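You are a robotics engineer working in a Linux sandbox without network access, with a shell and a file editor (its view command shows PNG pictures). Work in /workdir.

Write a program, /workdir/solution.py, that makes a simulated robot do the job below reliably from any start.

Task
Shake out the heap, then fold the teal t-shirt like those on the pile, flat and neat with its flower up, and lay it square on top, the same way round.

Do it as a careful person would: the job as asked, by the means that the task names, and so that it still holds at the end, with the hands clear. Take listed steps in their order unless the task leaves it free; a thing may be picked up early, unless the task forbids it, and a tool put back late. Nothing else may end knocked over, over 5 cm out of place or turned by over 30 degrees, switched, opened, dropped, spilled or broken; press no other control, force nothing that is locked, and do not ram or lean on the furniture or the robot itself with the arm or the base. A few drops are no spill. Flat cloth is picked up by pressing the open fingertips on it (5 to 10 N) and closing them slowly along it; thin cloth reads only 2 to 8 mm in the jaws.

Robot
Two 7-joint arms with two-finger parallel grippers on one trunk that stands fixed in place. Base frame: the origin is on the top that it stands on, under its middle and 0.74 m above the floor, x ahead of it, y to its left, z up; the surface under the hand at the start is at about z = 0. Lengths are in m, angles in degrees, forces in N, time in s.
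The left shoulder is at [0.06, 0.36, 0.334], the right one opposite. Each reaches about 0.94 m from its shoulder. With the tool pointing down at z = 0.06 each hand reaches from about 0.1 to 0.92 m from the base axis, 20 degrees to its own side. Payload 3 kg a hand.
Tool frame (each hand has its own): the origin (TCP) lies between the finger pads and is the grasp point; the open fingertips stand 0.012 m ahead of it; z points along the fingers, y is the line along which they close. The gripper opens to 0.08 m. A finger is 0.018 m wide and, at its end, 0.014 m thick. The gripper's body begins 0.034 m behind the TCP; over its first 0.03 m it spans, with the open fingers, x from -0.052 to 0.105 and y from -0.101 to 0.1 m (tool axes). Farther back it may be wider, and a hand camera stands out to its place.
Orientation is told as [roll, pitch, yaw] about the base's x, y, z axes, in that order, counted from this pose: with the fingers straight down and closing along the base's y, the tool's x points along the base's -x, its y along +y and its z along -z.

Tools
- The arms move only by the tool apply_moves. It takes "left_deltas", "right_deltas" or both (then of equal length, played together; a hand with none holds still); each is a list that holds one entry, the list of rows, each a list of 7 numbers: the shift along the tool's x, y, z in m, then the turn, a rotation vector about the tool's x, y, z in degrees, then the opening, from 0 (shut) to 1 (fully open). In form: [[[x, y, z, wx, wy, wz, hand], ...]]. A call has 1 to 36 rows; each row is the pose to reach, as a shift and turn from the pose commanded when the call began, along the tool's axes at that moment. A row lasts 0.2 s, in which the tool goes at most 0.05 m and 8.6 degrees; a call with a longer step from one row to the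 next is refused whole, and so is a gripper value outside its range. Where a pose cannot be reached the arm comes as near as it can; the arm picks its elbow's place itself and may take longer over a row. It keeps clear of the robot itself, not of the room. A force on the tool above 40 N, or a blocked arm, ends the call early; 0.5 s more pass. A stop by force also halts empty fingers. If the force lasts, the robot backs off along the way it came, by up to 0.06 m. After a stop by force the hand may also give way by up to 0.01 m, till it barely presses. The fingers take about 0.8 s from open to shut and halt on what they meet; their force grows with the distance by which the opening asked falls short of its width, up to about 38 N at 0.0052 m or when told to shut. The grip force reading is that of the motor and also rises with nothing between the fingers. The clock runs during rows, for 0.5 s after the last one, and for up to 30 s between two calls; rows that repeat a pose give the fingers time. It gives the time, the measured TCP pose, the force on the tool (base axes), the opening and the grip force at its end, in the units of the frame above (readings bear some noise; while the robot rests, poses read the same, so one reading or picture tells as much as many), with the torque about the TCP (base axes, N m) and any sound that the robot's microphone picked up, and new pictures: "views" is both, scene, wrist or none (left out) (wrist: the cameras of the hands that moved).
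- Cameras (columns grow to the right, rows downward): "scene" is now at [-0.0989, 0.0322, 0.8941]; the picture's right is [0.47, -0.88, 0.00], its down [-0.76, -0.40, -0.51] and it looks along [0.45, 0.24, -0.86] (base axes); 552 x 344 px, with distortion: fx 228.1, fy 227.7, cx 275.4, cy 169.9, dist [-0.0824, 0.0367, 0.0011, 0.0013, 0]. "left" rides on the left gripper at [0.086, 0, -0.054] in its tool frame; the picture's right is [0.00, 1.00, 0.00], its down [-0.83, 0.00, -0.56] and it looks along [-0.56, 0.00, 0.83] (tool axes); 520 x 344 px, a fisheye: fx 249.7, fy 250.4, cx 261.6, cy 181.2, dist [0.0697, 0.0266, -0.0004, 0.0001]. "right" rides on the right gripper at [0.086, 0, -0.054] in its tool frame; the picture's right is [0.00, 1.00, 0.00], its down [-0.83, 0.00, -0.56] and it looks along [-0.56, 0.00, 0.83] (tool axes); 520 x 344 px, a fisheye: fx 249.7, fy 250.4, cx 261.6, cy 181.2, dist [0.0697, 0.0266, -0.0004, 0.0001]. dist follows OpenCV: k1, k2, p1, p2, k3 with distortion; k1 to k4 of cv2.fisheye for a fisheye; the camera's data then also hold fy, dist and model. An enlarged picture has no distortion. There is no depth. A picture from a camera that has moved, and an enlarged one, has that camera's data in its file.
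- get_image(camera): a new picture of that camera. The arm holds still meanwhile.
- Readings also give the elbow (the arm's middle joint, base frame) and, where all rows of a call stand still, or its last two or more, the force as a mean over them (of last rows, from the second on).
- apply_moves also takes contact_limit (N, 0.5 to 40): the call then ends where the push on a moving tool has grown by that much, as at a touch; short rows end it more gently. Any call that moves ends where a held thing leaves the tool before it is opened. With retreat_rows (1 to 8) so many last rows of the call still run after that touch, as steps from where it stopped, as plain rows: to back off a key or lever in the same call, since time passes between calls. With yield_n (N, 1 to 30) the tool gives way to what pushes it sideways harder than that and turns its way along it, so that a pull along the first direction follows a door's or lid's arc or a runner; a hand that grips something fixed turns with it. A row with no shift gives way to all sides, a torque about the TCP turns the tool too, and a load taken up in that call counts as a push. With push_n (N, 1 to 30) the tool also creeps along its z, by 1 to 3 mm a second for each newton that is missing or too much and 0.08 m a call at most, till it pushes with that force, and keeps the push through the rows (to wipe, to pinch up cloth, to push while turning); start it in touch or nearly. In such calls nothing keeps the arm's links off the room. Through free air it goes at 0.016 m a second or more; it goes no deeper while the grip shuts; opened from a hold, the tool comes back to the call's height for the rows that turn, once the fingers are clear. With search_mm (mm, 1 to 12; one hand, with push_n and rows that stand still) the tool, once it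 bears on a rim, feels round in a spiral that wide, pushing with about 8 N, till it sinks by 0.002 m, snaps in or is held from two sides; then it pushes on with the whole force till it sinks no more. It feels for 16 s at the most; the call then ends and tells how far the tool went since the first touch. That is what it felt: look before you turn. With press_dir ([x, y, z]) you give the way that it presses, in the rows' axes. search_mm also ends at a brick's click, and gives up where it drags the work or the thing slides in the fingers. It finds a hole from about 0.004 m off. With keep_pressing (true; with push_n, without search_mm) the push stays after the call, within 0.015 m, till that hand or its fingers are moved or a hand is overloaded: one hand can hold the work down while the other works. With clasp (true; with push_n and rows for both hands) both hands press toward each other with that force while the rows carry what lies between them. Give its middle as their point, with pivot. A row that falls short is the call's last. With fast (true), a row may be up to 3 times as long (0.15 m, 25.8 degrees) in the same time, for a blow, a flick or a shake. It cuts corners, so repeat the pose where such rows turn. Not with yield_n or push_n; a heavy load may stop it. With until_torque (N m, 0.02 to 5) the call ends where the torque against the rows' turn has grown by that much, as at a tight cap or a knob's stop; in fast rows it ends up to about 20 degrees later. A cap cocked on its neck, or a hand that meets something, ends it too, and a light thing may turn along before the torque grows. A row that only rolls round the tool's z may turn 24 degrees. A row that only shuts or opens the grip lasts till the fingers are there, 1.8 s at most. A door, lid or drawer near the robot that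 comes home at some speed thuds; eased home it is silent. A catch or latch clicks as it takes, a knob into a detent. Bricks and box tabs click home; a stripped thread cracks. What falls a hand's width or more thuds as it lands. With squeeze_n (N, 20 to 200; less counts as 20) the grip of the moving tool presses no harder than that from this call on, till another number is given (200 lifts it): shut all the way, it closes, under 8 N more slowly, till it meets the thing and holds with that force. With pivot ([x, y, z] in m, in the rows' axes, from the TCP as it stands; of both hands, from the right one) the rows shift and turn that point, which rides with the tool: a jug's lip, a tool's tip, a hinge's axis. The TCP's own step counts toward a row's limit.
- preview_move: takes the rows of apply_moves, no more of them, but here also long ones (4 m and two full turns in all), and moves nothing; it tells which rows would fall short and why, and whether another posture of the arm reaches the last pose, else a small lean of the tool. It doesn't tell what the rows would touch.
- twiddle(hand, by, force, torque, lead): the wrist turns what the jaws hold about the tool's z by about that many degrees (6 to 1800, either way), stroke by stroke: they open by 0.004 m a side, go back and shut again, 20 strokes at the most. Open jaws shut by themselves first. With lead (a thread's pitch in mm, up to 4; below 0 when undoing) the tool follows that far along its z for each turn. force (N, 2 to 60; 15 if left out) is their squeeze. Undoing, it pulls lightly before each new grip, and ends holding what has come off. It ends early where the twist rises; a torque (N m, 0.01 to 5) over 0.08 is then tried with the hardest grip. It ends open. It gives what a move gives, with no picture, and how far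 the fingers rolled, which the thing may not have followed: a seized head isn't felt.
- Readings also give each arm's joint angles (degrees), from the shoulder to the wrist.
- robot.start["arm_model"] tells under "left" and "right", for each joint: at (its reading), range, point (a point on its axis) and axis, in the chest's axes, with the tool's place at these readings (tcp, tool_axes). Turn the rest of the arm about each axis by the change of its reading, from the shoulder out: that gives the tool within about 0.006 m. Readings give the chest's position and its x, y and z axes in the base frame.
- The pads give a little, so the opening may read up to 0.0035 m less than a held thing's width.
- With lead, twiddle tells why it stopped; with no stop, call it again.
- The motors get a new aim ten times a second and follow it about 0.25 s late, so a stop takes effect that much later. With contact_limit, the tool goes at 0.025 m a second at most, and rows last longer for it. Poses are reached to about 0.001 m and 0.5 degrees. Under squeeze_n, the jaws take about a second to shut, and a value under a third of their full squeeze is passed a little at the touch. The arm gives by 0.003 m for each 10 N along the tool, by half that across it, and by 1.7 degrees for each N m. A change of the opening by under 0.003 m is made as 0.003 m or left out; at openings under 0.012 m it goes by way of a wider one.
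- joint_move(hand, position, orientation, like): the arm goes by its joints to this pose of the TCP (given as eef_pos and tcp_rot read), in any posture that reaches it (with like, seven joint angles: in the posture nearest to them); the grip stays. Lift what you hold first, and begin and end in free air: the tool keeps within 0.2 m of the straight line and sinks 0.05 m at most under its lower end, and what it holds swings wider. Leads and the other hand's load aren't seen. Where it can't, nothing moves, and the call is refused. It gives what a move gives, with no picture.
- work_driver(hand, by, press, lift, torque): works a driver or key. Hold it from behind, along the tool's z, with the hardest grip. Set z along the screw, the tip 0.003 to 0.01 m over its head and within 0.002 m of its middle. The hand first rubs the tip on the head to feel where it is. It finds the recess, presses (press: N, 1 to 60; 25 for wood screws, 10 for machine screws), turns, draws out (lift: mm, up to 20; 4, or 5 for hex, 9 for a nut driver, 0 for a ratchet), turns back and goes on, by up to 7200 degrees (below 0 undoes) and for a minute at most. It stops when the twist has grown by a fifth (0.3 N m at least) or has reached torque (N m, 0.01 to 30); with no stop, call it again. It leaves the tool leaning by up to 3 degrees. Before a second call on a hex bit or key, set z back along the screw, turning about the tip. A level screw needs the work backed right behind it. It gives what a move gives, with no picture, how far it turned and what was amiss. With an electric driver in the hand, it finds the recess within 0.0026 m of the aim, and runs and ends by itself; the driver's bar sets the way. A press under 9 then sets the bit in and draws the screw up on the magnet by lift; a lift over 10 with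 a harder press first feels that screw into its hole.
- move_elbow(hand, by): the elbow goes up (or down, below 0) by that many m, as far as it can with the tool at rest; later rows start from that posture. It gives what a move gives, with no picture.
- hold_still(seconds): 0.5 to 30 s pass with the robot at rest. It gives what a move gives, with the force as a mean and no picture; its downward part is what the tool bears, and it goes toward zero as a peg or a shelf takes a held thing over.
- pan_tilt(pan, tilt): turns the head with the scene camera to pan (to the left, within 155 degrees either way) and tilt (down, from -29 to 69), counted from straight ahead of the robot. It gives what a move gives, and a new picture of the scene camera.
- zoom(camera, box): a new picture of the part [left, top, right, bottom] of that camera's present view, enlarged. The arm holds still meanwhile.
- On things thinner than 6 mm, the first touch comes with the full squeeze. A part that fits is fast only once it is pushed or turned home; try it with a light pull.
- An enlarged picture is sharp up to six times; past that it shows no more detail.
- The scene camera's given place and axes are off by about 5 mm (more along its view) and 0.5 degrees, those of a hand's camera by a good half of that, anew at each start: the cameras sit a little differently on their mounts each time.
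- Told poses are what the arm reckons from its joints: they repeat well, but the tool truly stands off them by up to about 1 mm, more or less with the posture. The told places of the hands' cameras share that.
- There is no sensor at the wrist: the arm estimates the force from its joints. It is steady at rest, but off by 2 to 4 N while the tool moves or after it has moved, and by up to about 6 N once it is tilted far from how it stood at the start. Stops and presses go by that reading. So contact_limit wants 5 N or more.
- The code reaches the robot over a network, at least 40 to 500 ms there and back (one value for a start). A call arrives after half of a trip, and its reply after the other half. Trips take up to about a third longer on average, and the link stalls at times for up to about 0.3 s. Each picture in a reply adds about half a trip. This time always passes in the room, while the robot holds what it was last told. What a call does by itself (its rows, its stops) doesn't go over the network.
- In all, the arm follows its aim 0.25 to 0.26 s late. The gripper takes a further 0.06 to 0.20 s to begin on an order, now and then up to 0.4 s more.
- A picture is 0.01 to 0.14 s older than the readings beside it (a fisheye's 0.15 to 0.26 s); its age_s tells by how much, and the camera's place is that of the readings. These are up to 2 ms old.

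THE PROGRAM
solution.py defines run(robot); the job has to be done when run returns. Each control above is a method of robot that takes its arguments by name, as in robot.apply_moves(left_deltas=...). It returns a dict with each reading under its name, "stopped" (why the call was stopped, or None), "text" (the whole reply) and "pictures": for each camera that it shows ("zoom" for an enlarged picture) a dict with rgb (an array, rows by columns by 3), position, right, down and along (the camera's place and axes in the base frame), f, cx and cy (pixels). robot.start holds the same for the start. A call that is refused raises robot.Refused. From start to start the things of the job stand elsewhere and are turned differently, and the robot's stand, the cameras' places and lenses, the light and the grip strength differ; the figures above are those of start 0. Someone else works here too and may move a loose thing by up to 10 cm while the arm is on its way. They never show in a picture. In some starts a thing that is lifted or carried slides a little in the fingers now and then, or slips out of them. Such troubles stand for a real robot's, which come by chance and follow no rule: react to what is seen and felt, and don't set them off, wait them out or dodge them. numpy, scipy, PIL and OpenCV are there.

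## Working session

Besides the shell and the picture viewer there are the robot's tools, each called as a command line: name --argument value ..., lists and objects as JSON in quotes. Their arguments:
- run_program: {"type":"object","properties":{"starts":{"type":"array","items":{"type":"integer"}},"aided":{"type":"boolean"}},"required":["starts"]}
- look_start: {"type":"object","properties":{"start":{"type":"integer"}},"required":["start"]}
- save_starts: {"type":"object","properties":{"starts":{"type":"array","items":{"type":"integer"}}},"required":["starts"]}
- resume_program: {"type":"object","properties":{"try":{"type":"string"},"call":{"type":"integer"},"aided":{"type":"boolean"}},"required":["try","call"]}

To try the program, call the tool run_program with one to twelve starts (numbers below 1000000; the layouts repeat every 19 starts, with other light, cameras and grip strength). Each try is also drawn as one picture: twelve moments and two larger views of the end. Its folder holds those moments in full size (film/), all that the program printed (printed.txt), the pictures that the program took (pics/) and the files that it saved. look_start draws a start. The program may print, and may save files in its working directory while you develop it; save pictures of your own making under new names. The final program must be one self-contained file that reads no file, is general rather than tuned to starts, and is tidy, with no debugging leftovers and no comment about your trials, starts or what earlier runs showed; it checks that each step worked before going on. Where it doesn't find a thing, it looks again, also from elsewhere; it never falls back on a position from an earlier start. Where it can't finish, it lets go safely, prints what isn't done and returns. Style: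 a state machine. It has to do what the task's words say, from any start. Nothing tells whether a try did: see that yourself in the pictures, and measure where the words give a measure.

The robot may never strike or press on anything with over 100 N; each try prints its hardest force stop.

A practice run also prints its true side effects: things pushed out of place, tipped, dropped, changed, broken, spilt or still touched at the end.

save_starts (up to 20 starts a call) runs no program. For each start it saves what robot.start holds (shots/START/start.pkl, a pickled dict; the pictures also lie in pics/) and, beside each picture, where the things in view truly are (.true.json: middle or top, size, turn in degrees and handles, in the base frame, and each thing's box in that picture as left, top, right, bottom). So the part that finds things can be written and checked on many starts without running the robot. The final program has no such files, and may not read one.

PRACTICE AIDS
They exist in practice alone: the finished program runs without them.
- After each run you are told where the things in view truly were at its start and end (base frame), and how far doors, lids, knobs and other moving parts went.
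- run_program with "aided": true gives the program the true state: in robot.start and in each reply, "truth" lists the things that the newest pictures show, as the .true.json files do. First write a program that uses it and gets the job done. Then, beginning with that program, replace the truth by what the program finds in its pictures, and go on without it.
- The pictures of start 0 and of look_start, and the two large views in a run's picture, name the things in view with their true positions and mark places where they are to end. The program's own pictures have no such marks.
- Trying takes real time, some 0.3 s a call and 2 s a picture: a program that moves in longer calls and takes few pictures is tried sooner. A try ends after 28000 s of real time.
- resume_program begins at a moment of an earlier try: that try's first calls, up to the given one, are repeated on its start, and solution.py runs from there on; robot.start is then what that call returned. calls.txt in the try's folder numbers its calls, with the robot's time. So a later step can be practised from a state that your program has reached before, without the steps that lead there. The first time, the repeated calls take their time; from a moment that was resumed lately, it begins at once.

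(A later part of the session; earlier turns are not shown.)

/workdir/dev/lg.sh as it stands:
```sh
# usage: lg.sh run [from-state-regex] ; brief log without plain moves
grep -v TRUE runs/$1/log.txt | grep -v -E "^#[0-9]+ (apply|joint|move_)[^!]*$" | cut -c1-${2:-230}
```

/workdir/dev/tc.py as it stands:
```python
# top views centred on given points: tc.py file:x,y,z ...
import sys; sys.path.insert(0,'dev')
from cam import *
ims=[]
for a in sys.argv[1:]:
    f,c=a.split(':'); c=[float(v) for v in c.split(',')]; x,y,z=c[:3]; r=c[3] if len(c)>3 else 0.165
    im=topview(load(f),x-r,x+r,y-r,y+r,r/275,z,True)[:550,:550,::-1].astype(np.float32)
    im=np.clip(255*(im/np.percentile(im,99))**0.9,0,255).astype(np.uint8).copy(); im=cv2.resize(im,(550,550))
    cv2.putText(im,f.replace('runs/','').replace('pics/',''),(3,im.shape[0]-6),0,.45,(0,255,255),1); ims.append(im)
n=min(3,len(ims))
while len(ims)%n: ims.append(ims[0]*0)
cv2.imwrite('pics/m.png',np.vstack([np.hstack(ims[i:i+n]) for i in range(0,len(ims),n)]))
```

```bash
cd /workdir; sed -n '/STATE spread_by_sleeves after call 51/,$p' runs/044_start88/log.txt | grep -v TRUE | cut -c1-210; ls runs/044_start88/pics | tr '\n' ' '; echo; ls runs/044_start96/pics | tr '\n' ' '; sed -n '/STATE spread_by_sleeves after call 45/,$p' runs/044_start96/log.txt | grep -v TRUE | cut -c1-210 | head -70
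```

```text
STATE spread_by_sleeves after call 51 wall 1073
   pinch {'left': [[0.285, 0.005, 0.013], -30.0, [-0.15, 0.087, -0.985]], 'right': [[0.462, -0.226, 0.013], 0.0, [-0.174, 0.0, -0.985]]}
#52 apply n=7 t=92.2 w=1075 | l 0.297 -0.002 0.084 F -0.4 0.6 1.8 w 0.0398 q 32 14 22 144 -2 32 27 | r 0.473 -0.227 0.081 F -2.4 -1.9 -0.5 w 0.0398 q -0 14 16 143 -3 33 18
#53 apply n=3 t=93.5 w=1081 | l 0.288 0.002 0.023 F -0.8 1.3 1.5 w 0.0398 q 36 24 18 144 -8 23 31 | r 0.462 -0.227 0.021 F -0.8 -1.2 0.1 w 0.0398 q 0 24 15 143 -9 24 23
#54 apply n=14 t=102.5 w=1185 | l 0.286 0.002 0.018 F -0.4 1.2 8.7 w 0.0023 q 36 25 17 144 -9 22 31 | r 0.460 -0.227 0.016 F -2.6 -0.5 11.3 w 0.0031 q 1 25 14 143 -9 22 23
#55 apply n=16 t=106.9 w=1230 | l 0.619 0.014 0.373 F -1.7 -13.4 0.2 w 0.0023 q 22 18 16 91 -17 72 11 | r 0.622 -0.317 0.372 F -1.0 12.7 -0.5 w 0.0035 q -8 -1 13 115 0 61 4
#56 apply n=15 t=110.5 w=1269 | l 0.261 0.012 0.025 F -0.5 -18.0 2.8 w 0.0031 q 35 22 21 146 -14 25 38 | r 0.261 -0.329 0.026 F 0.3 19.5 -1.8 w 0.0035 q -5 17 12 159 -5 48 12
   let_go {'left': [[0.26, 0.018, 0.025], -30.379, [-0.147, 0.147, -0.978]], 'right': [[0.26, -0.323, 0.025], 2.345, [-0.691, -0.092, -0.717]]}
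#57 apply n=1 t=112.2 w=1288 | l 0.262 0.012 0.025 F -0.2 0.9 1.9 w 0.0398 q 35 22 21 146 -14 25 37 | r 0.261 -0.330 0.026 F -1.5 1.2 -2.4 w 0.0394 q -5 17 12 159 -5 48 12
#58 apply n=3 t=113.5 w=1296 | l 0.270 0.009 0.090 F -1.5 1.0 -0.6 w 0.0398 q 30 12 27 146 -4 35 31 | r 0.307 -0.326 0.075 F -2.8 0.2 -4.0 w 0.0394 q -5 11 12 152 -3 61 10
#59 apply n=7 t=115.9 w=1299 | l 0.419 0.297 0.357 F -0.9 -0.1 0.3 w 0.0796 q 7 -34 3 147 2 67 8 | r 0.421 -0.507 0.360 F 0.0 -0.2 -0.4 w 0.0796 q -15 -29 -6 144 -3 66 -19
STATE examine after call 59 wall 1299
#60 apply n=9 t=118.4 w=1301 | r 0.401 -0.087 0.438 F -2.1 -2.0 -1.3 w 0.0796 q 18 -14 25 116 -10 92 -48
   PILE [[[0.246, 0.17, 0.031], -84.0], [[0.258, 0.178, 0.01], -86.0]]
#62 apply n=9 t=121.9 w=1307 | r 0.422 -0.506 0.359 F -1.7 -0.9 -0.6 w 0.0796 q -15 -29 -6 144 -4 66 -19
   table_edges [0.75, None]
   open_hem [None, None]
STATE spread_by_sleeves after call 62 wall 1307
   pinch {'left': [[0.301, 0.036, 0.013], -60.0, [-0.087, 0.15, -0.985]], 'right': [[0.541, -0.176, 0.012], 0.0, [0.0, 0.0, -1.0]]}
#63 apply n=7 t=125.0 w=1311 | l 0.307 0.027 0.079 F -0.8 0.6 0.1 w 0.0398 q 30 13 22 146 -12 32 3 | r 0.541 -0.176 0.081 F -1.9 -0.2 0.2 w 0.0394 q 7 21 13 134 -11 26 29
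#64 apply n=3 t=126.2 w=1316 | l 0.301 0.036 0.018 F -0.1 2.1 1.0 w 0.0398 q 34 23 16 146 -20 24 9 | r 0.541 -0.176 0.020 F -1.4 -2.2 0.3 w 0.0394 q 10 31 9 131 -15 19 32
#65 apply n=14 t=135.4 w=1397 | l 0.300 0.038 0.016 F -1.8 0.6 7.4 w 0.0035 q 34 23 16 146 -21 23 9 | r 0.541 -0.175 0.016 F -1.2 0.7 6.7 w 0.0008 q 10 31 9 132 -15 18 32
   let_go {'left': [[0.3, 0.038, 0.016], -59.6, [-0.09, 0.154, -0.984]], 'right': [[0.541, -0.175, 0.016], 0.102, [0.007, 0.005, -1.0]]}
#66 apply n=1 t=141.6 w=1443 | l 0.300 0.038 0.017 F -1.4 1.0 2.5 w 0.0285 q 34 23 16 146 -21 23 9 | r 0.541 -0.175 0.016 F -1.6 -1.0 1.5 w 0.0285 q 10 31 9 132 -15 17 31
#67 apply n=3 t=142.9 w=1452 | l 0.306 0.028 0.083 F -0.6 0.9 0.0 w 0.0285 q 29 12 23 146 -11 33 2 | r 0.540 -0.177 0.082 F -1.2 -1.2 -0.1 w 0.0285 q 7 21 13 134 -10 26 28
#68 apply n=7 t=145.6 w=1455 | l 0.421 0.296 0.358 F -1.9 0.2 2.0 w 0.0800 q 4 -34 5 147 3 67 7 | r 0.421 -0.506 0.359 F -0.6 1.1 -0.7 w 0.0800 q -15 -29 -6 143 -4 66 -19
PRINT spread_by_sleeves: a pinch failed: the jaws are empty
STATE spread_by_sleeves after call 68 wall 1455
#69 apply n=9 t=148.1 w=1458 | r 0.403 -0.086 0.435 F -1.4 -1.9 -1.4 w 0.0800 q 18 -13 25 115 -11 92 -47
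   PILE [[[0.246, 0.17, 0.031], -84.0], [[0.258, 0.178, 0.01], -86.0]]
#71 apply n=9 t=150.9 w=1463 | r 0.421 -0.507 0.359 F 0.1 0.4 -1.3 w 0.0800 q -14 -29 -7 143 -4 66 -19
   pinch {'left': [[0.3, 0.04, 0.013], -60.0, [-0.087, 0.15, -0.985]], 'right': [[0.543, -0.184, 0.012], 0.0, [0.0, 0.0, -1.0]]}
#72 apply n=7 t=153.1 w=1466 | l 0.305 0.030 0.081 F -0.6 0.5 0.7 w 0.0402 q 27 13 25 147 -12 32 3 | r 0.542 -0.184 0.077 F -1.1 -1.0 0.3 w 0.0402 q 7 22 12 134 -10 26 27
#73 apply n=3 t=154.5 w=1471 | l 0.300 0.039 0.020 F -0.5 0.0 1.9 w 0.0402 q 31 23 18 146 -22 24 10 | r 0.542 -0.185 0.017 F -0.9 -1.7 2.5 w 0.0402 q 10 31 8 132 -13 19 30
#74 apply n=14 t=172.5 w=1621 | l 0.300 0.040 0.016 F -0.8 1.2 8.0 w 0.0035 q 32 23 17 146 -23 23 10 | r 0.542 -0.184 0.016 F 0.5 -0.7 6.2 w 0.0012 q 10 31 8 132 -13 18 30
#75 apply n=16 t=176.9 w=1658 | l 0.620 0.019 0.373 F -0.7 1.7 0.8 w 0.0035 q 18 18 19 90 -18 73 -19 | r 0.621 -0.362 0.373 F -0.9 -1.0 0.0 w 0.0008 q -3 -3 0 118 10 59 -7
PRINT spread_by_sleeves: the shirt slipped out of the fingers
STATE recover after call 75 wall 1658
#76 apply n=1 t=178.0 w=1664 | r 0.621 -0.362 0.373 F -0.8 -1.0 0.2 w 0.0296 q -3 -3 0 118 10 59 -7
#77 apply n=5 t=180.2 w=1678 | r 0.420 -0.506 0.358 F -0.4 -2.2 0.1 w 0.0800 q -13 -29 -8 144 -5 66 -18
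STATE hang after call 77 wall 1678
#78 apply n=9 t=182.7 w=1698 | l 0.452 -0.147 0.657 F -0.2 0.7 0.0 w 0.0035 q 27 8 29 69 -5 79 -5
#79 apply n=8 t=185.1 w=1719 | l 0.452 -0.147 0.656 F -0.9 1.4 0.4 w 0.0035 q 26 8 30 70 -5 79 -5
DEV STOP
PRINT The shirt lies folded on the pile.
000_left.json 000_left.png 000_right.json 000_right.png 000_scene.json 000_scene.png 005_scene.json 005_scene.png 006_scene.json 006_scene.png 008_right.json 008_right.png 010_right.json 010_right.png 015_scene.json 015_scene.png 017_left.json 017_left.png 021_left.json 021_left.png 028_scene.json 028_scene.png 029_zoom.json 029_zoom.png 030_right.json 030_right.png 031_right.json 031_right.png 032_zoom.json 032_zoom.png 040_zoom.json 040_zoom.png 041_left.json 041_left.png 043_left.json 043_left.png 044_zoom.json 044_zoom.png 059_right.json 059_right.png 063_right.json 063_right.png 078_right.json 078_right.png 090_right.json 090_right.png 103_scene.json 103_scene.png 104_scene.json 104_scene.png 
000_left.json 000_left.png 000_right.json 000_right.png 000_scene.json 000_scene.png 005_scene.json 005_scene.png 006_scene.json 006_scene.png 008_left.json 008_left.png 010_left.json 010_left.png 013_scene.json 013_scene.png 015_right.json 015_right.png 019_right.json 019_right.png 026_scene.json 026_scene.png 027_zoom.json 027_zoom.png 028_left.json 028_left.png 029_left.json 029_left.png 031_zoom.json 031_zoom.png 039_zoom.json 039_zoom.png 040_right.json 040_right.png 041_right.json 041_right.png 043_zoom.json 043_zoom.png 056_right.json 056_right.png 072_scene.json 072_scene.png 073_zoom.json 073_zoom.png 074_right.json 074_right.png 075_right.json 075_right.png 076_zoom.json 076_zoom.png 081_right.json 081_right.png 082_right.json 082_right.png 084_zoom.json 084_zoom.png 092_zoom.json 092_zoom.png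 093_left.json 093_left.png 094_left.json 094_left.png 095_zoom.json 095_zoom.png 102_zoom.json 102_zoom.png 103_right.json 103_right.png 104_right.json 104_right.png 105_zoom.json 105_zoom.png 106_right.json 106_right.png 108_right.json 108_right.png 109_zoom.json 109_zoom.png 110_right.json 110_right.png 111_right.json 111_right.png 112_zoom.json 112_zoom.png 113_right.json 113_right.png 114_right.json 114_right.png 116_zoom.json 116_zoom.png 122_scene.json 122_scene.png 123_scene.json 123_scene.png STATE spread_by_sleeves after call 45 wall 1069
   pinch {'left': [[0.474, 0.052, 0.012], 0.0, [0.0, 0.0, -1.0]], 'right': [[0.28, -0.212, 0.015], 0.0, [-0.5, 0.0, -0.866]]}
#46 apply n=7 t=91.6 w=1074 | l 0.473 0.051 0.083 F 1.6 0.3 1.5 w 0.0400 q 27 21 9 134 -7 26 42 | r 0.316 -0.212 0.075 F -2.3 1.4 -0.6 w 0.0396 q 13 7 12 156 15 46 12
#47 apply n=3 t=93.7 w=1090 | l 0.472 0.051 0.020 F 1.0 0.8 2.1 w 0.0400 q 29 30 6 132 -10 19 43 | r 0.285 -0.213 0.023 F -1.3 2.5 0.9 w 0.0398 q 14 15 13 159 17 35 10
#48 apply n=14 t=102.6 w=1200 | l 0.473 0.050 0.015 F -0.7 -0.4 9.5 w 0.0035 q 29 31 6 131 -9 18 44 | r 0.281 -0.212 0.018 F 0.2 5.3 9.8 w 0.0086 q 14 16 13 159 18 33 10
#49 move_ n=0 t=103.6 w=1211 | r 0.281 -0.212 0.018 F 0.2 5.4 9.9 w 0.0086 q 14 16 13 159 18 33 10 !! right hand out of reach, approached as far as the arm can: row 1
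#50 apply n=16 t=105.9 w=1238 | l 0.468 0.066 0.123 F 1.9 -1.0 0.4 w 0.0033 q 26 14 10 137 -5 30 40 | r 0.297 -0.207 0.123 F -1.2 1.8 -1.3 w 0.0000 q 13 -6 14 160 17 52 13 !! stopped in row 4 (right hand): the 
PRINT spread_by_sleeves: a move was stopped (stopped in row 4 (right hand): the held thing left the tool; the commanded pose is now the measured one)
STATE recover after call 50 wall 1238
#51 apply n=1 t=107.2 w=1251 | r 0.297 -0.207 0.123 F -1.2 1.8 -1.2 w 0.0299 q 13 -6 14 160 17 53 13
#52 apply n=6 t=109.2 w=1269 | r 0.419 -0.360 0.360 F -1.4 0.8 -0.4 w 0.0799 q 0 -35 -0 148 -0 67 0
STATE hang after call 52 wall 1269
#53 apply n=11 t=113.0 w=1309 | l 0.451 0.000 0.659 F -0.2 1.7 -0.5 w 0.0029 q 29 8 16 58 -2 114 14
#54 apply n=8 t=115.8 w=1330 | l 0.451 0.000 0.659 F 0.6 -0.4 -0.9 w 0.0031 q 28 8 17 58 -3 114 14
STATE take_lowest after call 55 wall 1338
#57 apply n=12 t=120.6 w=1362 | r 0.500 -0.184 0.210 F 0.5 2.3 0.5 w 0.0799 q -2 27 -5 135 90 108 18
#58 apply n=4 t=122.2 w=1373 | r 0.400 -0.184 0.210 F 2.7 2.3 -0.2 w 0.0799 q -2 19 -5 151 85 108 10
   lowest_tip [0.402, 0.081, 0.165]
#60 apply n=6 t=124.6 w=1388 | r 0.402 0.083 0.166 F 0.3 1.5 -0.2 w 0.0799 q 17 34 16 135 120 92 5
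#61 apply n=1 t=126.3 w=1400 | r 0.402 0.084 0.166 F 0.0 1.8 -0.4 w 0.0000 q 17 34 17 135 120 91 6
#62 apply n=4 t=127.8 w=1410 | r 0.402 -0.052 0.131 F 0.9 4.1 0.9 w 0.0801 q 8 36 5 142 103 101 2
#63 apply n=6 t=129.7 w=1424 | r 0.545 -0.165 0.300 F -0.4 3.0 -0.3 w 0.0801 q -2 25 -2 121 84 113 36
#64 apply n=4 t=131.5 w=1436 | r 0.449 -0.190 0.300 F 2.7 3.9 -0.7 w 0.0801 q -4 14 -4 138 78 115 28
   lowest_tip [0.436, -0.043, 0.218]
#66 apply n=5 t=133.6 w=1452 | r 0.435 -0.040 0.219 F 0.2 2.1 -0.3 w 0.0801 q 8 26 6 135 92 103 19
#67 apply n=1 t=139.3 w=1490 | r 0.435 -0.041 0.219 F 0.8 2.2 -0.2 w 0.0051 q 8 26 6 135 92 103 19
STATE pass_over after call 67 wall 1490
#68 apply n=16 t=143.3 w=1529 | l 0.451 0.120 0.629 F 0.7 2.1 -2.3 w 0.0026 q 16 -24 -9 123 76 90 81 | r 0.450 -0.000 0.780 F -0.1 1.9 -0.6 w 0.0051 q 7 -12 13 88 71 85 106
#69 apply n=1 t=144.8 w=1542 | l 0.451 0.121 0.629 F 0.7 2.0 -2.1 w 0.0799 q 16 -24 -9 123 76 90 81
#70 apply n=7 t=146.9 w=1557 | l 0.451 0.200 0.419 F 1.0 1.0 -1.7 w 0.0799 q 12 -16 -17 140 70 94 54
STATE take_lowest after call 70 wall 1557
#72 apply n=4 t=148.9 w=1575 | l 0.547 0.164 0.329 F -0.8 1.1 -2.0 w 0.0799 q 12 22 -16 121 88 118 38
#73 apply n=4 t=150.5 w=1590 | l 0.450 0.191 0.329 F 1.0 1.5 -1.1 w 0.0799 q 10 10 -19 139 80 117 32
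   lowest_tip [0.378, 0.053, 0.399]
#75 apply n=4 t=152.4 w=1606 | l 0.377 0.051 0.399 F 0.3 2.4 -2.1 w 0.0799 q 22 -10 -7 151 99 101 40
#76 apply n=1 t=154.3 w=1622 | l 0.377 0.051 0.399 F 0.3 2.6 -1.8 w 0.0026 q 22 -10 -7 152 99 101 39
STATE pass_over after call 76 wall 1622
#77 apply n=10 t=157.1 w=1652 | l 0.451 0.001 0.779 F 0.1 0.2 -2.6 w 0.0026 q 19 -12 4 89 68 83 106 | r 0.450 -0.120 0.631 F 0.7 1.4 -1.0 w 0.0051 q 6 -24 -1 122 79 93 81
#78 apply n=1 t=158.8 w=1669 | r 0.450 -0.120 0.630 F 0.7 1.3 -1.0 w 0.0799 q 6 -24 -1 122 79 93 81
#79 apply n=7 t=160.9 w=1686 | r 0.450 -0.201 0.420 F 1.0 2.5 0.8 w 0.0799 q 2 -16 -9 140 71 96 53
STATE take_lowest after call 79 wall 1686
#81 apply n=4 t=162.7 w=1702 | r 0.545 -0.163 0.341 F -2.2 3.8 5.6 w 0.0796 q 4 20 -7 122 86 115 39
#82 apply n=4 t=164.3 w=1715 | r 0.450 -0.189 0.341 F 2.0 4.7 3.2 w 0.0799 q 2 8 -9 139 80 116 33
   lowest_tip None
#84 apply n=4 t=166.3 w=1732 | r 0.545 -0.165 0.429 F -0.1 3.5 -1.4 w 0.0799 q 3 11 -7 122 90 115 50
#85 apply n=4 t=167.9 w=1746 | r 0.449 -0.191 0.429 F 1.6 3.2 0.1 w 0.0799 q 1 -4 -9 140 84 116 46
   lowest_tip None
#87 apply n=5 t=170.1 w=1769 | r 0.545 -0.161 0.283 F -2.6 6.3 14.8 w 0.0794 q 2 28 -6 119 84 115 32
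#88 apply n=4 t=171.7 w=1786 | r 0.449 -0.187 0.282 F 1.5 8.2 11.4 w 0.0801 q 0 17 -8 137 77 116 25
   lowest_tip None
#90 apply n=4 t=173.6 w=1807 | r 0.546 -0.164 0.379 F 0.4 3.2 -1.5 w 0.0799 q 1 16 -5 122 87 115 44
#91 apply n=4 t=175.2 w=1822 | r 0.449 -0.191 0.379 F 1.5 4.5 0.7 w 0.0799 q -1 3 -7 140 81 116 38
   lowest_tip None
PRINT take_lowest: the lowest tip was not caught
STATE recover after call 92 wall 1826
#93 apply n=1 t=177.1 w=1839 | r 0.449 -0.191 0.379 F 1.5 4.5 0.9 w 0.0304 q -1 3 -7 140 81 116 38
#94 apply n=11 t=180.1 w=1867 | r 0.421 -0.358 0.365 F 0.8 10.1 9.5 w 0.0801 q -1 -35 1 147 1 68 -1
STATE hang after call 94 wall 1867
#95 apply n=13 t=183.5 w=1901 | l 0.450 0.000 0.659 F 1.0 1.6 0.6 w 0.0026 q 28 -15 12 94 4 75 40
#96 apply n=8 t=185.8 w=1921 | l 0.451 0.000 0.659 F 1.5 0.3 -1.7 w 0.0026 q 30 -15 10 94 4 75 40
DEV STOP
PRINT The shirt lies folded on the pile.
```

```bash
cd /workdir; python3 dev/tc.py runs/044_start88/pics/063_right.png:0.42,-0.18,0.006,0.3 runs/044_start88/pics/078_right.png:0.42,-0.18,0.006,0.3 runs/044_start88/pics/090_right.png:0.42,-0.18,0.006,0.3 runs/044_start96/pics/056_right.png:0.42,0,0.006,0.3; cp pics/m.png pics/w.png; python3 - <<'E'
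import cv2,numpy as np
fs=['092_zoom','093_left','094_left','102_zoom','103_right','104_right','106_right','110_right','116_zoom']
ims=[cv2.resize(cv2.imread(f'runs/044_start96/pics/{f}.png'),(520,344)) for f in fs]
cv2.imwrite('pics/m.png',np.vstack([np.hstack(ims[i:i+3]) for i in (0,3,6)]))
E
```

```text
(no output)
```

View /workdir/pics/w.png

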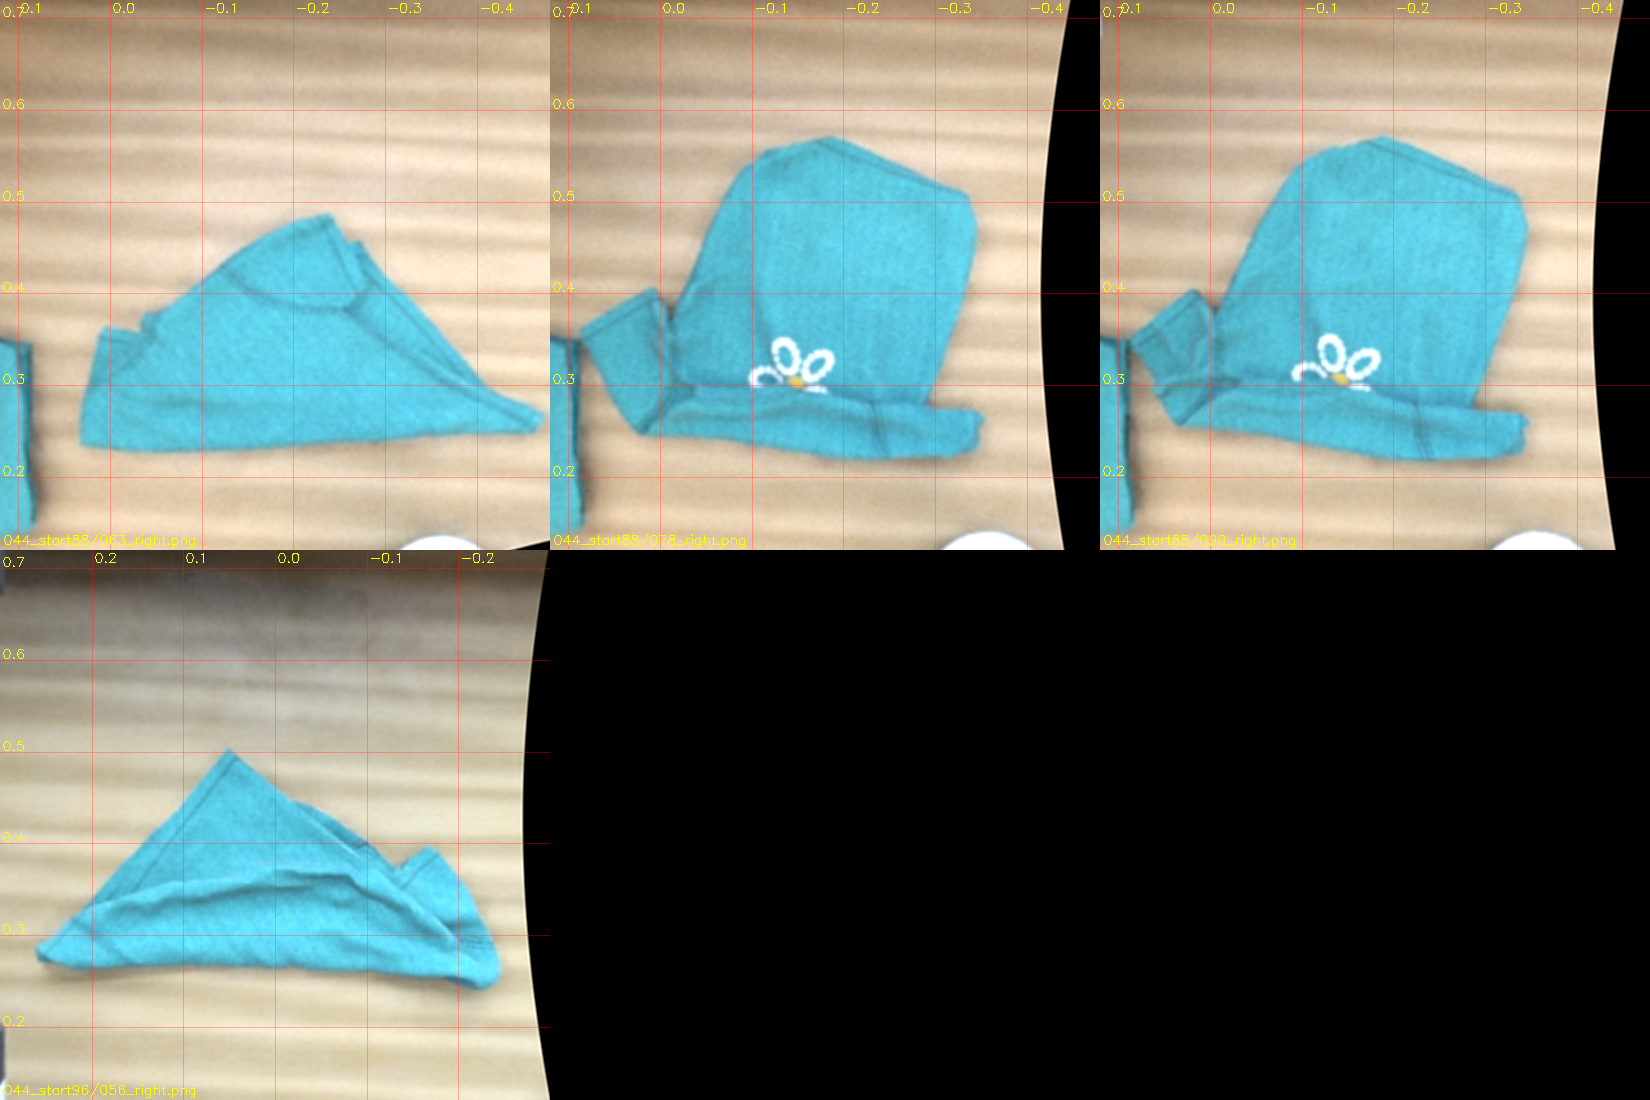

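View /workdir/pics/m.png

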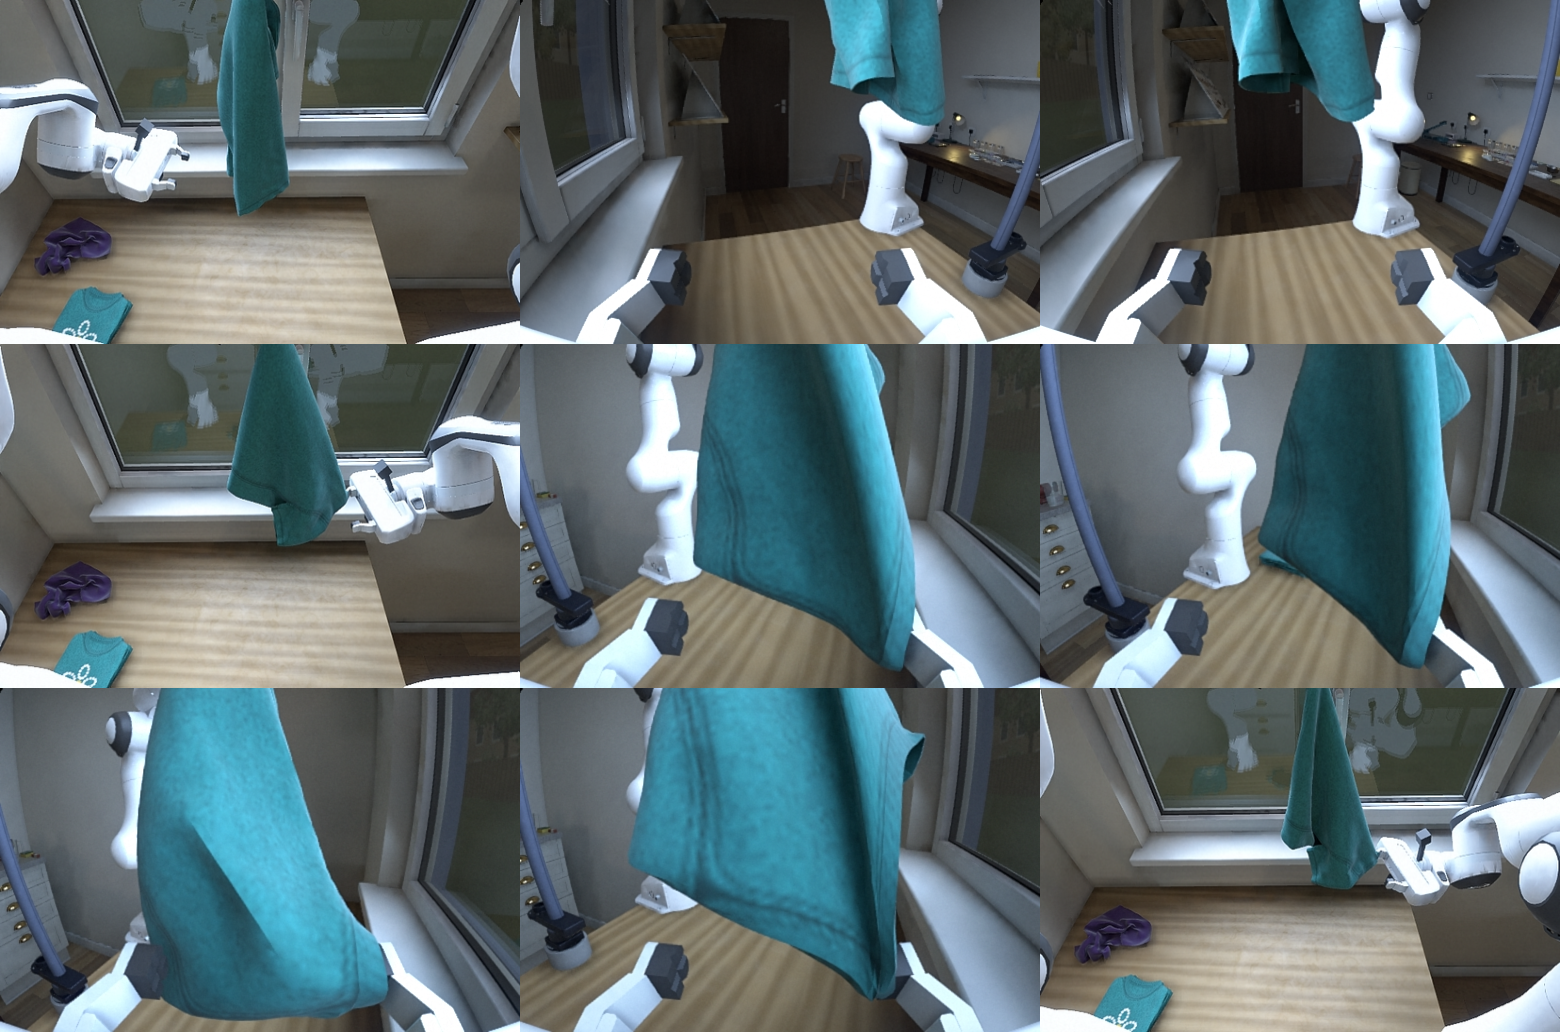

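```bash
cd /workdir; cat runs/04[0-9]_*/log.txt runs/039_*/log.txt | grep -o " w 0.00[01][0-9]" | sort | uniq -c; for s in 90 98; do echo == $s; sh dev/lg.sh 044_start$s 250 | grep -v -E "PILE|flowers|table_edges|excess" | sed -n '5,75p'; done
```

```text
     20  w 0.0000
      2  w 0.0008
      1  w 0.0012
      4  w 0.0017
      8  w 0.0018
      7  w 0.0019
== 90
STATE grab after call 10 wall 33
STATE hang after call 20 wall 154
STATE take_lowest after call 23 wall 401
   lowest_tip [0.404, -0.136, 0.45]
STATE pass_over after call 29 wall 592
STATE take_lowest after call 32 wall 768
   lowest_tip [0.406, -0.122, 0.378]
STATE spread_by_corners after call 38 wall 870
#40 move_ n=0 t=75.5 w=920 | l 0.500 -0.036 0.448 F -2.5 0.1 0.3 w 0.0032 q 3 -4 29 113 45 62 93 !! left hand out of reach, approached as far as the arm can: row 1
   let_go {'left': [[0.29, 0.005, 0.031], 52.531, [-0.407, 0.0, -0.914]], 'right': [[0.29, -0.448, 0.031], -76.236, [-0.361, 0.338, -0.869]]}
STATE examine after call 45 wall 1027
   open_hem [None, None]
STATE spread_by_sleeves after call 51 wall 1045
   pinch {'left': [[0.463, -0.224, 0.012], 0.0, [0.0, 0.0, -1.0]], 'right': [[0.29, -0.447, 0.015], 0.0, [-0.5, 0.0, -0.866]]}
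   let_go {'left': [[0.26, 0.005, 0.025], 0.098, [-0.208, 0.0, -0.978]], 'right': [[0.26, -0.328, 0.025], 1.824, [-0.694, -0.082, -0.715]]}
STATE examine after call 59 wall 1366
   open_hem ['Frame([0.351, 0.039] -86deg 0.364x0.269)', 0.10300000011920929]
STATE spread_by_hem after call 62 wall 1374
   pinch {'left': [[0.254, 0.01, 0.013], 36.341, [0.14, 0.103, -0.985]], 'right': [[0.456, 0.033, 0.014], 131.341, [-0.226, 0.257, -0.94]]}
PRINT spread_by_hem: there is no room to lay the shirt out
STATE recover after call 67 wall 1534
STATE hang after call 69 wall 1577
STATE take_lowest after call 72 wall 1624
   lowest_tip [0.442, -0.247, 0.225]
STATE pass_over after call 78 wall 1686
#79 move_ n=0 t=185.3 w=1709 | l 0.452 -0.166 0.656 F -0.4 -0.4 0.5 w 0.0043 q 18 14 45 64 -13 82 -1 !! left hand out of reach, approached as far as the arm can: row 1
#80 move_ n=0 t=186.5 w=1720 | r 0.440 -0.244 0.225 F 0.1 -0.8 -0.3 w 0.0027 q -10 20 -6 144 79 110 16 !! right hand out of reach, approached as far as the arm can: row 1
STATE take_lowest after call 83 wall 1803
   lowest_tip [0.47, -0.091, 0.339]
STATE spread_by_corners after call 89 wall 1863
#91 move_ n=0 t=207.8 w=1909 | l 0.502 -0.039 0.447 F -2.7 0.8 0.5 w 0.0019 q 12 -3 21 113 44 61 94 !! left hand out of reach, approached as far as the arm can: row 1
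   let_go {'left': [[0.29, 0.005, 0.026], 54.403, [-0.208, 0.0, -0.978]], 'right': [[0.29, -0.486, 0.033], -75.488, [-0.427, 0.298, -0.854]]}
STATE examine after call 97 wall 1997
   open_hem [None, None]
STATE spread_by_sleeves after call 103 wall 2012
   pinch {'left': [[0.474, -0.199, 0.012], 0.0, [0.0, 0.0, -1.0]], 'right': [[0.302, -0.495, 0.015], 0.0, [-0.5, 0.0, -0.866]]}
   let_go {'left': [[0.26, 0.005, 0.025], -0.195, [-0.208, 0.0, -0.978]], 'right': [[0.26, -0.387, 0.029], -4.588, [-0.648, 0.204, -0.734]]}
STATE examine after call 111 wall 2183
   open_hem [None, None]
STATE spread_by_sleeves after call 114 wall 2193
   pinch {'left': [[0.271, -0.012, 0.013], -60.0, [-0.087, 0.15, -0.985]], 'right': [[0.565, -0.32, 0.012], 0.0, [0.0, 0.0, -1.0]]}
   let_go {'left': [[0.26, 0.005, 0.026], -60.458, [0.147, 0.147, -0.978]], 'right': [[0.26, -0.405, 0.03], -5.378, [-0.63, 0.247, -0.737]]}
STATE examine after call 122 wall 2345
   open_hem [None, None]
STATE spread_by_sleeves after call 125 wall 2354
   pinch {'left': [[0.505, -0.13, 0.012], 0.0, [0.0, 0.0, -1.0]], 'right': [[0.255, -0.394, 0.015], 0.0, [-0.643, 0.0, -0.766]]}
   let_go {'left': [[0.26, 0.005, 0.025], 0.392, [-0.208, 0.0, -0.978]], 'right': [[0.26, -0.405, 0.026], -1.837, [-0.516, 0.117, -0.849]]}
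STATE examine after call 133 wall 2504
   open_hem ['Frame([0.529, -0.223] 179deg 0.347x0.312)', 0.0949999988079071]
STATE spread_by_hem after call 136 wall 2512
   pinch {'left': [[0.513, -0.093, 0.012], -1.164, [0.0, 0.0, -1.0]], 'right': [[0.507, -0.356, 0.013], -1.164, [-0.174, 0.004, -0.985]]}
   let_go {'left': [[0.66, -0.029, 0.025], 0.0, [0.423, 0.0, -0.906]], 'right': [[0.66, -0.292, 0.033], 5.533, [0.41, 0.394, -0.823]]}
STATE check_flat after call 146 wall 2681
   as_body Frame([0.686, -0.15] -178deg 0.434x0.312) flower 39.087 area 0.133
STATE turn_over after call 149 wall 2690
   pinch {'left': [[0.335, -0.0, 0.012], 30.0, [0.0, 0.0, -1.0]], 'right': [[0.334, -0.33, 0.015], 30.0, [-0.433, -0.25, -0.866]]}
   let_go {'left': [[0.585, -0.33, 0.028], -57.235, [0.39, -0.292, -0.873]], 'right': [[0.255, -0.33, 0.032], -54.259, [-0.536, 0.306, -0.787]]}
STATE spread_by_hem after call 164 wall 2843
   pinch {'left': [[0.312, -0.06, 0.015], 88.01, [-0.022, -0.642, -0.766]], 'right': [[0.569, -0.069, 0.014], 88.01, [0.012, 0.342, -0.94]]}
   let_go {'left': [[0.66, -0.032, 0.025], -0.0, [0.423, -0.0, -0.906]], 'right': [[0.66, -0.289, 0.026], -1.225, [0.283, -0.146, -0.948]]}
STATE check_flat after call 174 wall 2982
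   as_body Frame([0.681, -0.171] -178deg 0.432x0.310) flower 0.0 area 0.134
STATE fold_side after call 177 wall 2990
   pinch {'left': [[0.356, -0.376, 0.014], -11.416, [0.335, -0.068, -0.94]], 'right': [[0.653, -0.314, 0.014], -23.416, [0.314, -0.136, -0.94]]}
   let_go {'left': [[0.354, -0.142, 0.037], -11.416, [0.335, -0.068, -0.94]], 'right': [[0.652, -0.214, 0.025], -23.416, [0.314, -0.136, -0.94]]}
STATE fold_side after call 189 wall 3088
   pinch {'left': [[0.65, -0.03, 0.014], -11.416, [0.335, -0.068, -0.94]], 'right': [[0.352, 0.01, 0.013], 0.584, [0.174, 0.002, -0.985]]}
   let_go {'left': [[0.651, -0.128, 0.025], -11.416, [0.335, -0.068, -0.94]], 'right': [[0.354, -0.141, 0.037], 0.584, [0.174, 0.002, -0.985]]}
STATE fold_half after call 203 wall 3194
   pinch {'left': [[0.29, -0.09, 0.016], -104.416, [0.084, -0.022, -0.996]], 'right': [[0.291, -0.254, 0.019], -59.416, [-0.189, 0.469, -0.863]]}
   let_go {'left': [[0.552, -0.088, 0.036], -105.255, [0.339, -0.022, -0.94]], 'right': [[0.554, -0.252, 0.036], -54.058, [0.267, 0.469, -0.842]]}
== 98
STATE grab after call 9 wall 23
STATE hang after call 17 wall 141
STATE take_lowest after call 20 wall 437
   lowest_tip [0.503, 0.009, 0.439]
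STATE pass_over after call 26 wall 641
STATE take_lowest after call 29 wall 846
   lowest_tip [0.462, -0.035, 0.357]
STATE spread_by_corners after call 35 wall 921
#37 move_ n=0 t=54.6 w=956 | l 0.500 0.197 0.450 F -0.2 0.6 -0.9 w 0.0028 q -14 -18 16 124 45 83 72 !! left hand out of reach, approached as far as the arm can: row 1
   let_go {'left': [[0.29, 0.236, 0.032], 79.116, [-0.439, 0.016, -0.898]], 'right': [[0.29, -0.236, 0.032], -79.116, [-0.439, -0.016, -0.898]]}
STATE examine after call 42 wall 1053
   open_hem ['Frame([0.404, -0.163] 142deg 0.338x0.310)', 0.04500000178813934]
STATE spread_by_hem after call 48 wall 1070
   open_hem ['Frame([0.404, -0.163] 142deg 0.338x0.310)', 0.04500000178813934]
   pinch {'left': [[0.464, -0.045, 0.012], -35.804, [0.0, 0.0, -1.0]], 'right': [[0.311, -0.257, 0.015], -35.804, [-0.521, 0.376, -0.766]]}
   let_go {'left': [[0.66, 0.131, 0.033], -19.692, [0.55, 0.139, -0.824]], 'right': [[0.66, -0.131, 0.026], -1.225, [0.283, -0.146, -0.948]]}
STATE check_flat after call 58 wall 1332
   as_body Frame([0.689, -0.002] 176deg 0.430x0.306) flower 0.0 area 0.135
STATE fold_side after call 61 wall 1340
   pinch {'left': [[0.344, -0.213, 0.014], -17.258, [0.327, -0.101, -0.94]], 'right': [[0.646, -0.142, 0.014], -17.258, [0.327, -0.101, -0.94]]}
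   let_go {'left': [[0.345, -0.201, 0.016], -17.434, [0.324, -0.103, -0.94]], 'right': [[0.648, -0.131, 0.016], -17.232, [0.324, -0.097, -0.941]]}
PRINT fold_side: a pinch failed: the jaws are empty
STATE fold_side after call 67 wall 1410
   pinch {'left': [[0.344, -0.207, 0.014], -17.258, [0.327, -0.101, -0.94]], 'right': [[0.646, -0.138, 0.014], -5.258, [0.341, -0.031, -0.94]]}
   let_go {'left': [[0.347, -0.196, 0.017], -17.165, [0.33, -0.1, -0.938]], 'right': [[0.647, -0.125, 0.016], -4.965, [0.347, -0.029, -0.937]]}
PRINT fold_side: a pinch failed: the jaws are empty
STATE fold_side after call 76 wall 1488
   pinch {'left': [[0.345, -0.203, 0.014], -17.258, [0.327, -0.101, -0.94]], 'right': [[0.646, -0.138, 0.014], -17.258, [0.327, -0.101, -0.94]]}
   let_go {'left': [[0.348, -0.19, 0.016], -17.166, [0.326, -0.099, -0.94]], 'right': [[0.649, -0.127, 0.016], -17.667, [0.32, -0.105, -0.941]]}
PRINT fold_side: a pinch failed: the jaws are empty
STATE recover after call 85 wall 1569
   as_folded Frame([0.073, 0.575] -9deg 0.219x0.180) [0.14, 0.565] 42.332 0.036
   as_folded Frame([0.073, 0.575] -9deg 0.219x0.180) [0.14, 0.565] 42.332 0.036
STATE grab after call 89 wall 1578
   pinch {'left': [[0.446, 0.009, 0.012], 0.0, [0.0, 0.0, -1.0]]}
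STATE hang after call 98 wall 1678
STATE take_lowest after call 101 wall 1751
   lowest_tip [0.499, -0.071, 0.405]
STATE pass_over after call 107 wall 1829
STATE take_lowest after call 110 wall 1910
   lowest_tip [0.45, 0.02, 0.323]
   lowest_tip [0.46, 0.094, 0.364]
STATE spread_by_corners after call 122 wall 2008
   let_go {'left': [[0.29, 0.233, 0.032], 79.16, [-0.432, 0.016, -0.902]], 'right': [[0.29, -0.233, 0.032], -79.16, [-0.432, -0.016, -0.902]]}
STATE examine after call 129 wall 2127
   open_hem [None, None]
STATE spread_by_sleeves after call 132 wall 2137
   pinch {'left': [[0.291, 0.214, 0.015], 0.0, [-0.5, 0.0, -0.866]], 'right': [[0.465, -0.071, 0.012], 0.0, [0.0, 0.0, -1.0]]}
   let_go {'left': [[0.26, 0.192, 0.029], -3.313, [-0.454, 0.213, -0.865]], 'right': [[0.26, -0.192, 0.029], 3.313, [-0.454, -0.213, -0.865]]}
STATE examine after call 141 wall 2278
   open_hem ['Frame([0.357, -0.211] 92deg 0.411x0.263)', 0.05400000140070915]
STATE spread_by_hem after call 144 wall 2285
   pinch {'left': [[0.46, -0.202, 0.014], -127.18, [-0.207, -0.273, -0.94]], 'right': [[0.255, -0.194, 0.012], -107.18, [0.0, 0.0, -1.0]]}
#147 apply n=14 t=293.9 w=2317 | l 0.461 -0.200 0.017 F -0.7 2.7 1.7 w 0.0202 q 39 51 14 94 16 33 -92 | r 0.255 -0.193 0.018 F -2.6 1.4 2.3 w 0.0207 q -32 -64 114 168 108 59 89 !! stopped in row 10 (right hand): the held thing left the tool; the comm
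   let_go {'left': [[0.461, -0.2, 0.017], -126.835, [-0.208, -0.267, -0.941]], 'right': [[0.254, -0.193, 0.018], -107.2, [-0.002, -0.001, -1.0]]}
PRINT spread_by_hem: a pinch failed: a move was stopped (stopped in row 10 (right hand): the held thing left the tool; the commanded pose is now the measured one)
STATE spread_by_hem after call 152 wall 2338
   pinch {'left': [[0.458, -0.204, 0.014], -151.605, [-0.301, -0.163, -0.94]], 'right': [[0.256, -0.198, 0.013], -106.605, [-0.05, -0.166, -0.985]]}
#161 move_ n=0 t=333.4 w=2484 | r 0.449 -0.099 0.537 F -1.3 1.5 -0.3 w 0.0037 q 10 -16 20 105 5 91 44 !! right hand out of reach, approached as far as the arm can: row 1
   let_go {'left': [[0.67, 0.101, 0.034], -29.459, [0.55, 0.139, -0.824]], 'right': [[0.67, -0.101, 0.026], -13.65, [0.423, 0.0, -0.906]]}
STATE check_flat after call 166 wall 2559
   as_body Frame([0.693, 0.021] -173deg 0.435x0.290) flower 44.574 area 0.128
STATE turn_over after call 169 wall 2567
   pinch {'left': [[0.346, 0.157, 0.014], 30.0, [-0.296, -0.171, -0.94]], 'right': [[0.347, -0.171, 0.013], 30.0, [-0.15, -0.087, -0.985]]}
#173 move_ n=0 t=364.7 w=2645 | r 0.347 -0.171 0.017 F -0.1 1.1 10.0 w 0.0071 q 13 19 15 156 -20 17 18 !! right hand out of reach, approached as far as the arm can: row 1
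   let_go {'left': [[0.584, -0.2, 0.031], -37.182, [-0.071, -0.38, -0.922]], 'right': [[0.256, -0.2, 0.031], -60.592, [-0.286, -0.233, -0.93]]}
STATE spread_by_hem after call 185 wall 2744
   pinch {'left': [[0.315, 0.086, 0.015], 104.299, [0.159, -0.623, -0.766]], 'right': [[0.557, 0.083, 0.012], 89.299, [0.0, 0.0, -1.0]]}
   let_go {'left': [[0.67, 0.121, 0.032], -14.962, [0.41, -0.394, -0.823]], 'right': [[0.67, -0.121, 0.028], -2.622, [0.419, -0.201, -0.885]]}
STATE check_flat after call 196 wall 2903
   as_body Frame([0.691, -0.016] 177deg 0.439x0.303) flower 0.0 area 0.132
```

```bash
cd /workdir; sh dev/lg.sh 044_start86 250 | tail -40; cat dev/rp.py; cat dev/fzt.py
```

```text
   PILE [[[0.223, 0.153, 0.031], -111.0], [[0.233, 0.157, 0.01], -114.0]]
PRINT grab: the shirt lies out of reach
STATE recover after call 153 wall 2595
   PILE [[[0.223, 0.153, 0.031], -111.0], [[0.233, 0.157, 0.01], -114.0]]
   as_folded None [0.163, 0.163] 53.576 0.053
   PILE [[[0.223, 0.153, 0.031], -111.0], [[0.233, 0.157, 0.01], -114.0]]
   as_folded None [0.164, 0.163] 51.283 0.051
STATE grab after call 160 wall 2620
   PILE [[[0.223, 0.153, 0.031], -111.0], [[0.233, 0.157, 0.01], -114.0]]
   PILE [[[0.223, 0.153, 0.031], -111.0], [[0.233, 0.157, 0.01], -114.0]]
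PRINT grab: the shirt lies out of reach
STATE recover after call 169 wall 2648
   PILE [[[0.223, 0.153, 0.031], -111.0], [[0.233, 0.157, 0.01], -114.0]]
   as_folded None [0.163, 0.163] 53.552 0.053
   PILE [[[0.223, 0.153, 0.031], -111.0], [[0.233, 0.157, 0.01], -114.0]]
   as_folded None [0.164, 0.162] 51.609 0.051
STATE grab after call 176 wall 2672
   PILE [[[0.223, 0.153, 0.031], -111.0], [[0.233, 0.157, 0.01], -114.0]]
   PILE [[[0.223, 0.153, 0.031], -111.0], [[0.233, 0.157, 0.01], -114.0]]
PRINT grab: the shirt lies out of reach
STATE recover after call 185 wall 2700
   PILE [[[0.223, 0.153, 0.031], -111.0], [[0.233, 0.157, 0.01], -114.0]]
   as_folded None [0.164, 0.163] 53.451 0.053
   PILE [[[0.223, 0.153, 0.031], -111.0], [[0.233, 0.157, 0.01], -114.0]]
   as_folded None [0.165, 0.163] 51.563 0.051
STATE grab after call 192 wall 2718
   PILE [[[0.223, 0.153, 0.031], -111.0], [[0.233, 0.157, 0.01], -114.0]]
   PILE [[[0.223, 0.153, 0.031], -111.0], [[0.233, 0.157, 0.01], -114.0]]
PRINT grab: the shirt lies out of reach
STATE recover after call 201 wall 2741
   PILE [[[0.223, 0.153, 0.031], -111.0], [[0.233, 0.157, 0.01], -114.0]]
   as_folded None [0.163, 0.163] 53.719 0.054
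   PILE [[[0.223, 0.153, 0.031], -111.0], [[0.233, 0.157, 0.01], -114.0]]
   as_folded None [0.164, 0.162] 52.117 0.051
STATE grab after call 208 wall 2764
   PILE [[[0.223, 0.153, 0.031], -111.0], [[0.233, 0.157, 0.01], -114.0]]
   PILE [[[0.223, 0.153, 0.031], -111.0], [[0.233, 0.157, 0.01], -114.0]]
PRINT grab: the shirt lies out of reach
DEV STOP
PRINT The shirt lies folded on the pile.
"""replay a planning step with a real picture"""
exec(open('dev/mock.py').read().split("if __name__")[0])
sys.path.insert(0,'dev'); from cam import load
def setup(n,far,left,pile,middle):
    m=Mock(n%19,'N'); job=Job(m); r=job.room; r.far,r.left,r.pile,r.pile_top=far,left,pile,0.042; job.middle=middle
    for h in HANDS:
        m.q[h]=m.arms[h].upright(*job.home(h))[None]; m.cmd[h]=m.fk(h)
    job.rig.now=m.reply(); job.rig.pose={h:job.rig.measured(h) for h in HANDS}; DEBUG[0]=True
    return m,job
def patch_of(job,f,z=0.006): 
    pic=load(f)
    for k in ('position','right','down','along'): pic[k]=np.array(pic[k])
    return patches(pic,z,job.room.bounds(),job.room.pile)[0]
"""fuzz the tow"""
exec(open('dev/rp.py').read())
def trial(seed):
    g=np.random.default_rng(seed); n=seed%19; m=Mock(n,'N'); J=float(sys.argv[3])
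    pile=m.pile.moved(m.pile.middle(),m.pile.middle()+J*g.uniform(-.03,.03,2),J*g.uniform(-10,10))
    pile=Frame(pile.point(-0.005),pile.along,0.222,0.182)
    m,job=setup(n,m.far+g.uniform(-.005,.005),m.left,pile,min(0,pile.corners()[:,1].min()-.215)); DEBUG[0]=V
    x=np.clip(job.room.far-0.085,.57,.68)-0.27+g.uniform(-0.015,0.025)
    p=job.packet=Frame(np.array([x,job.middle+g.uniform(-.02,.02)]),heading(g.uniform(-2,6)),0.222,0.188)
    job.ears={s:np.array([0.006,s*0.086]) for s in (1,-1)}
    job.goal=p.moved(p.middle(),pile.middle()+0.005*pile.along,wrap(angle_of(pile.along)-angle_of(p.along)))
    m.worst={}; m.state='tow'; out=[]; orig=job.let_go
    def let_go(hands,*a,**k):
        out.append([(h,np.round(job.rig.place(h),2).tolist(),round(yaw_of(job.rig.axes(h))),round(math.degrees(math.acos(min(1,-job.rig.axes(h)[2,2]))))) for h in hands]); orig(hands,*a,**k)
    job.let_go=let_go; t=time.time()
    try:
        _d=job.draw
        def draw(e,tr):
            r=_d(e,tr)
            if r: out[-1]=(e,round(float(np.linalg.norm(np.diff([t[0] for t in tr],axis=0),axis=1).sum()),3),out[-1][0][0][0],*out[-1][0][1:])
            return r
        job.draw=draw
        job.tow(); M=lambda:job.misfits(job.packet).max(); mis=[M()]
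        job.packet=job.packet.moved(job.ear(job.packet,1)[0],job.ear(job.packet,1)[0]+g.uniform(-.005,.005,2),15 if mis[0]>0.03 else (8,-8)[seed//19%2]); mis.append(M())
        while job.nudges<3 and M()>0.019 and job.pulls(job.packet): job.nudge(); mis.append(M())
        print(seed,n,'ok',np.round(mis,3),out,{k:round(float(min(w[k] for w in m.worst.values())),3) for k in ('own','wall','gnd')},'cpu %.1f'%(time.time()-t))
    except Trouble as e: print(seed,n,'TROUBLE',e,pile.middle().round(3),round(angle_of(pile.along)),out)
V=len(sys.argv)>4
if __name__=='__main__':
  for seed in range(int(sys.argv[1]),int(sys.argv[2])): trial(seed)
```

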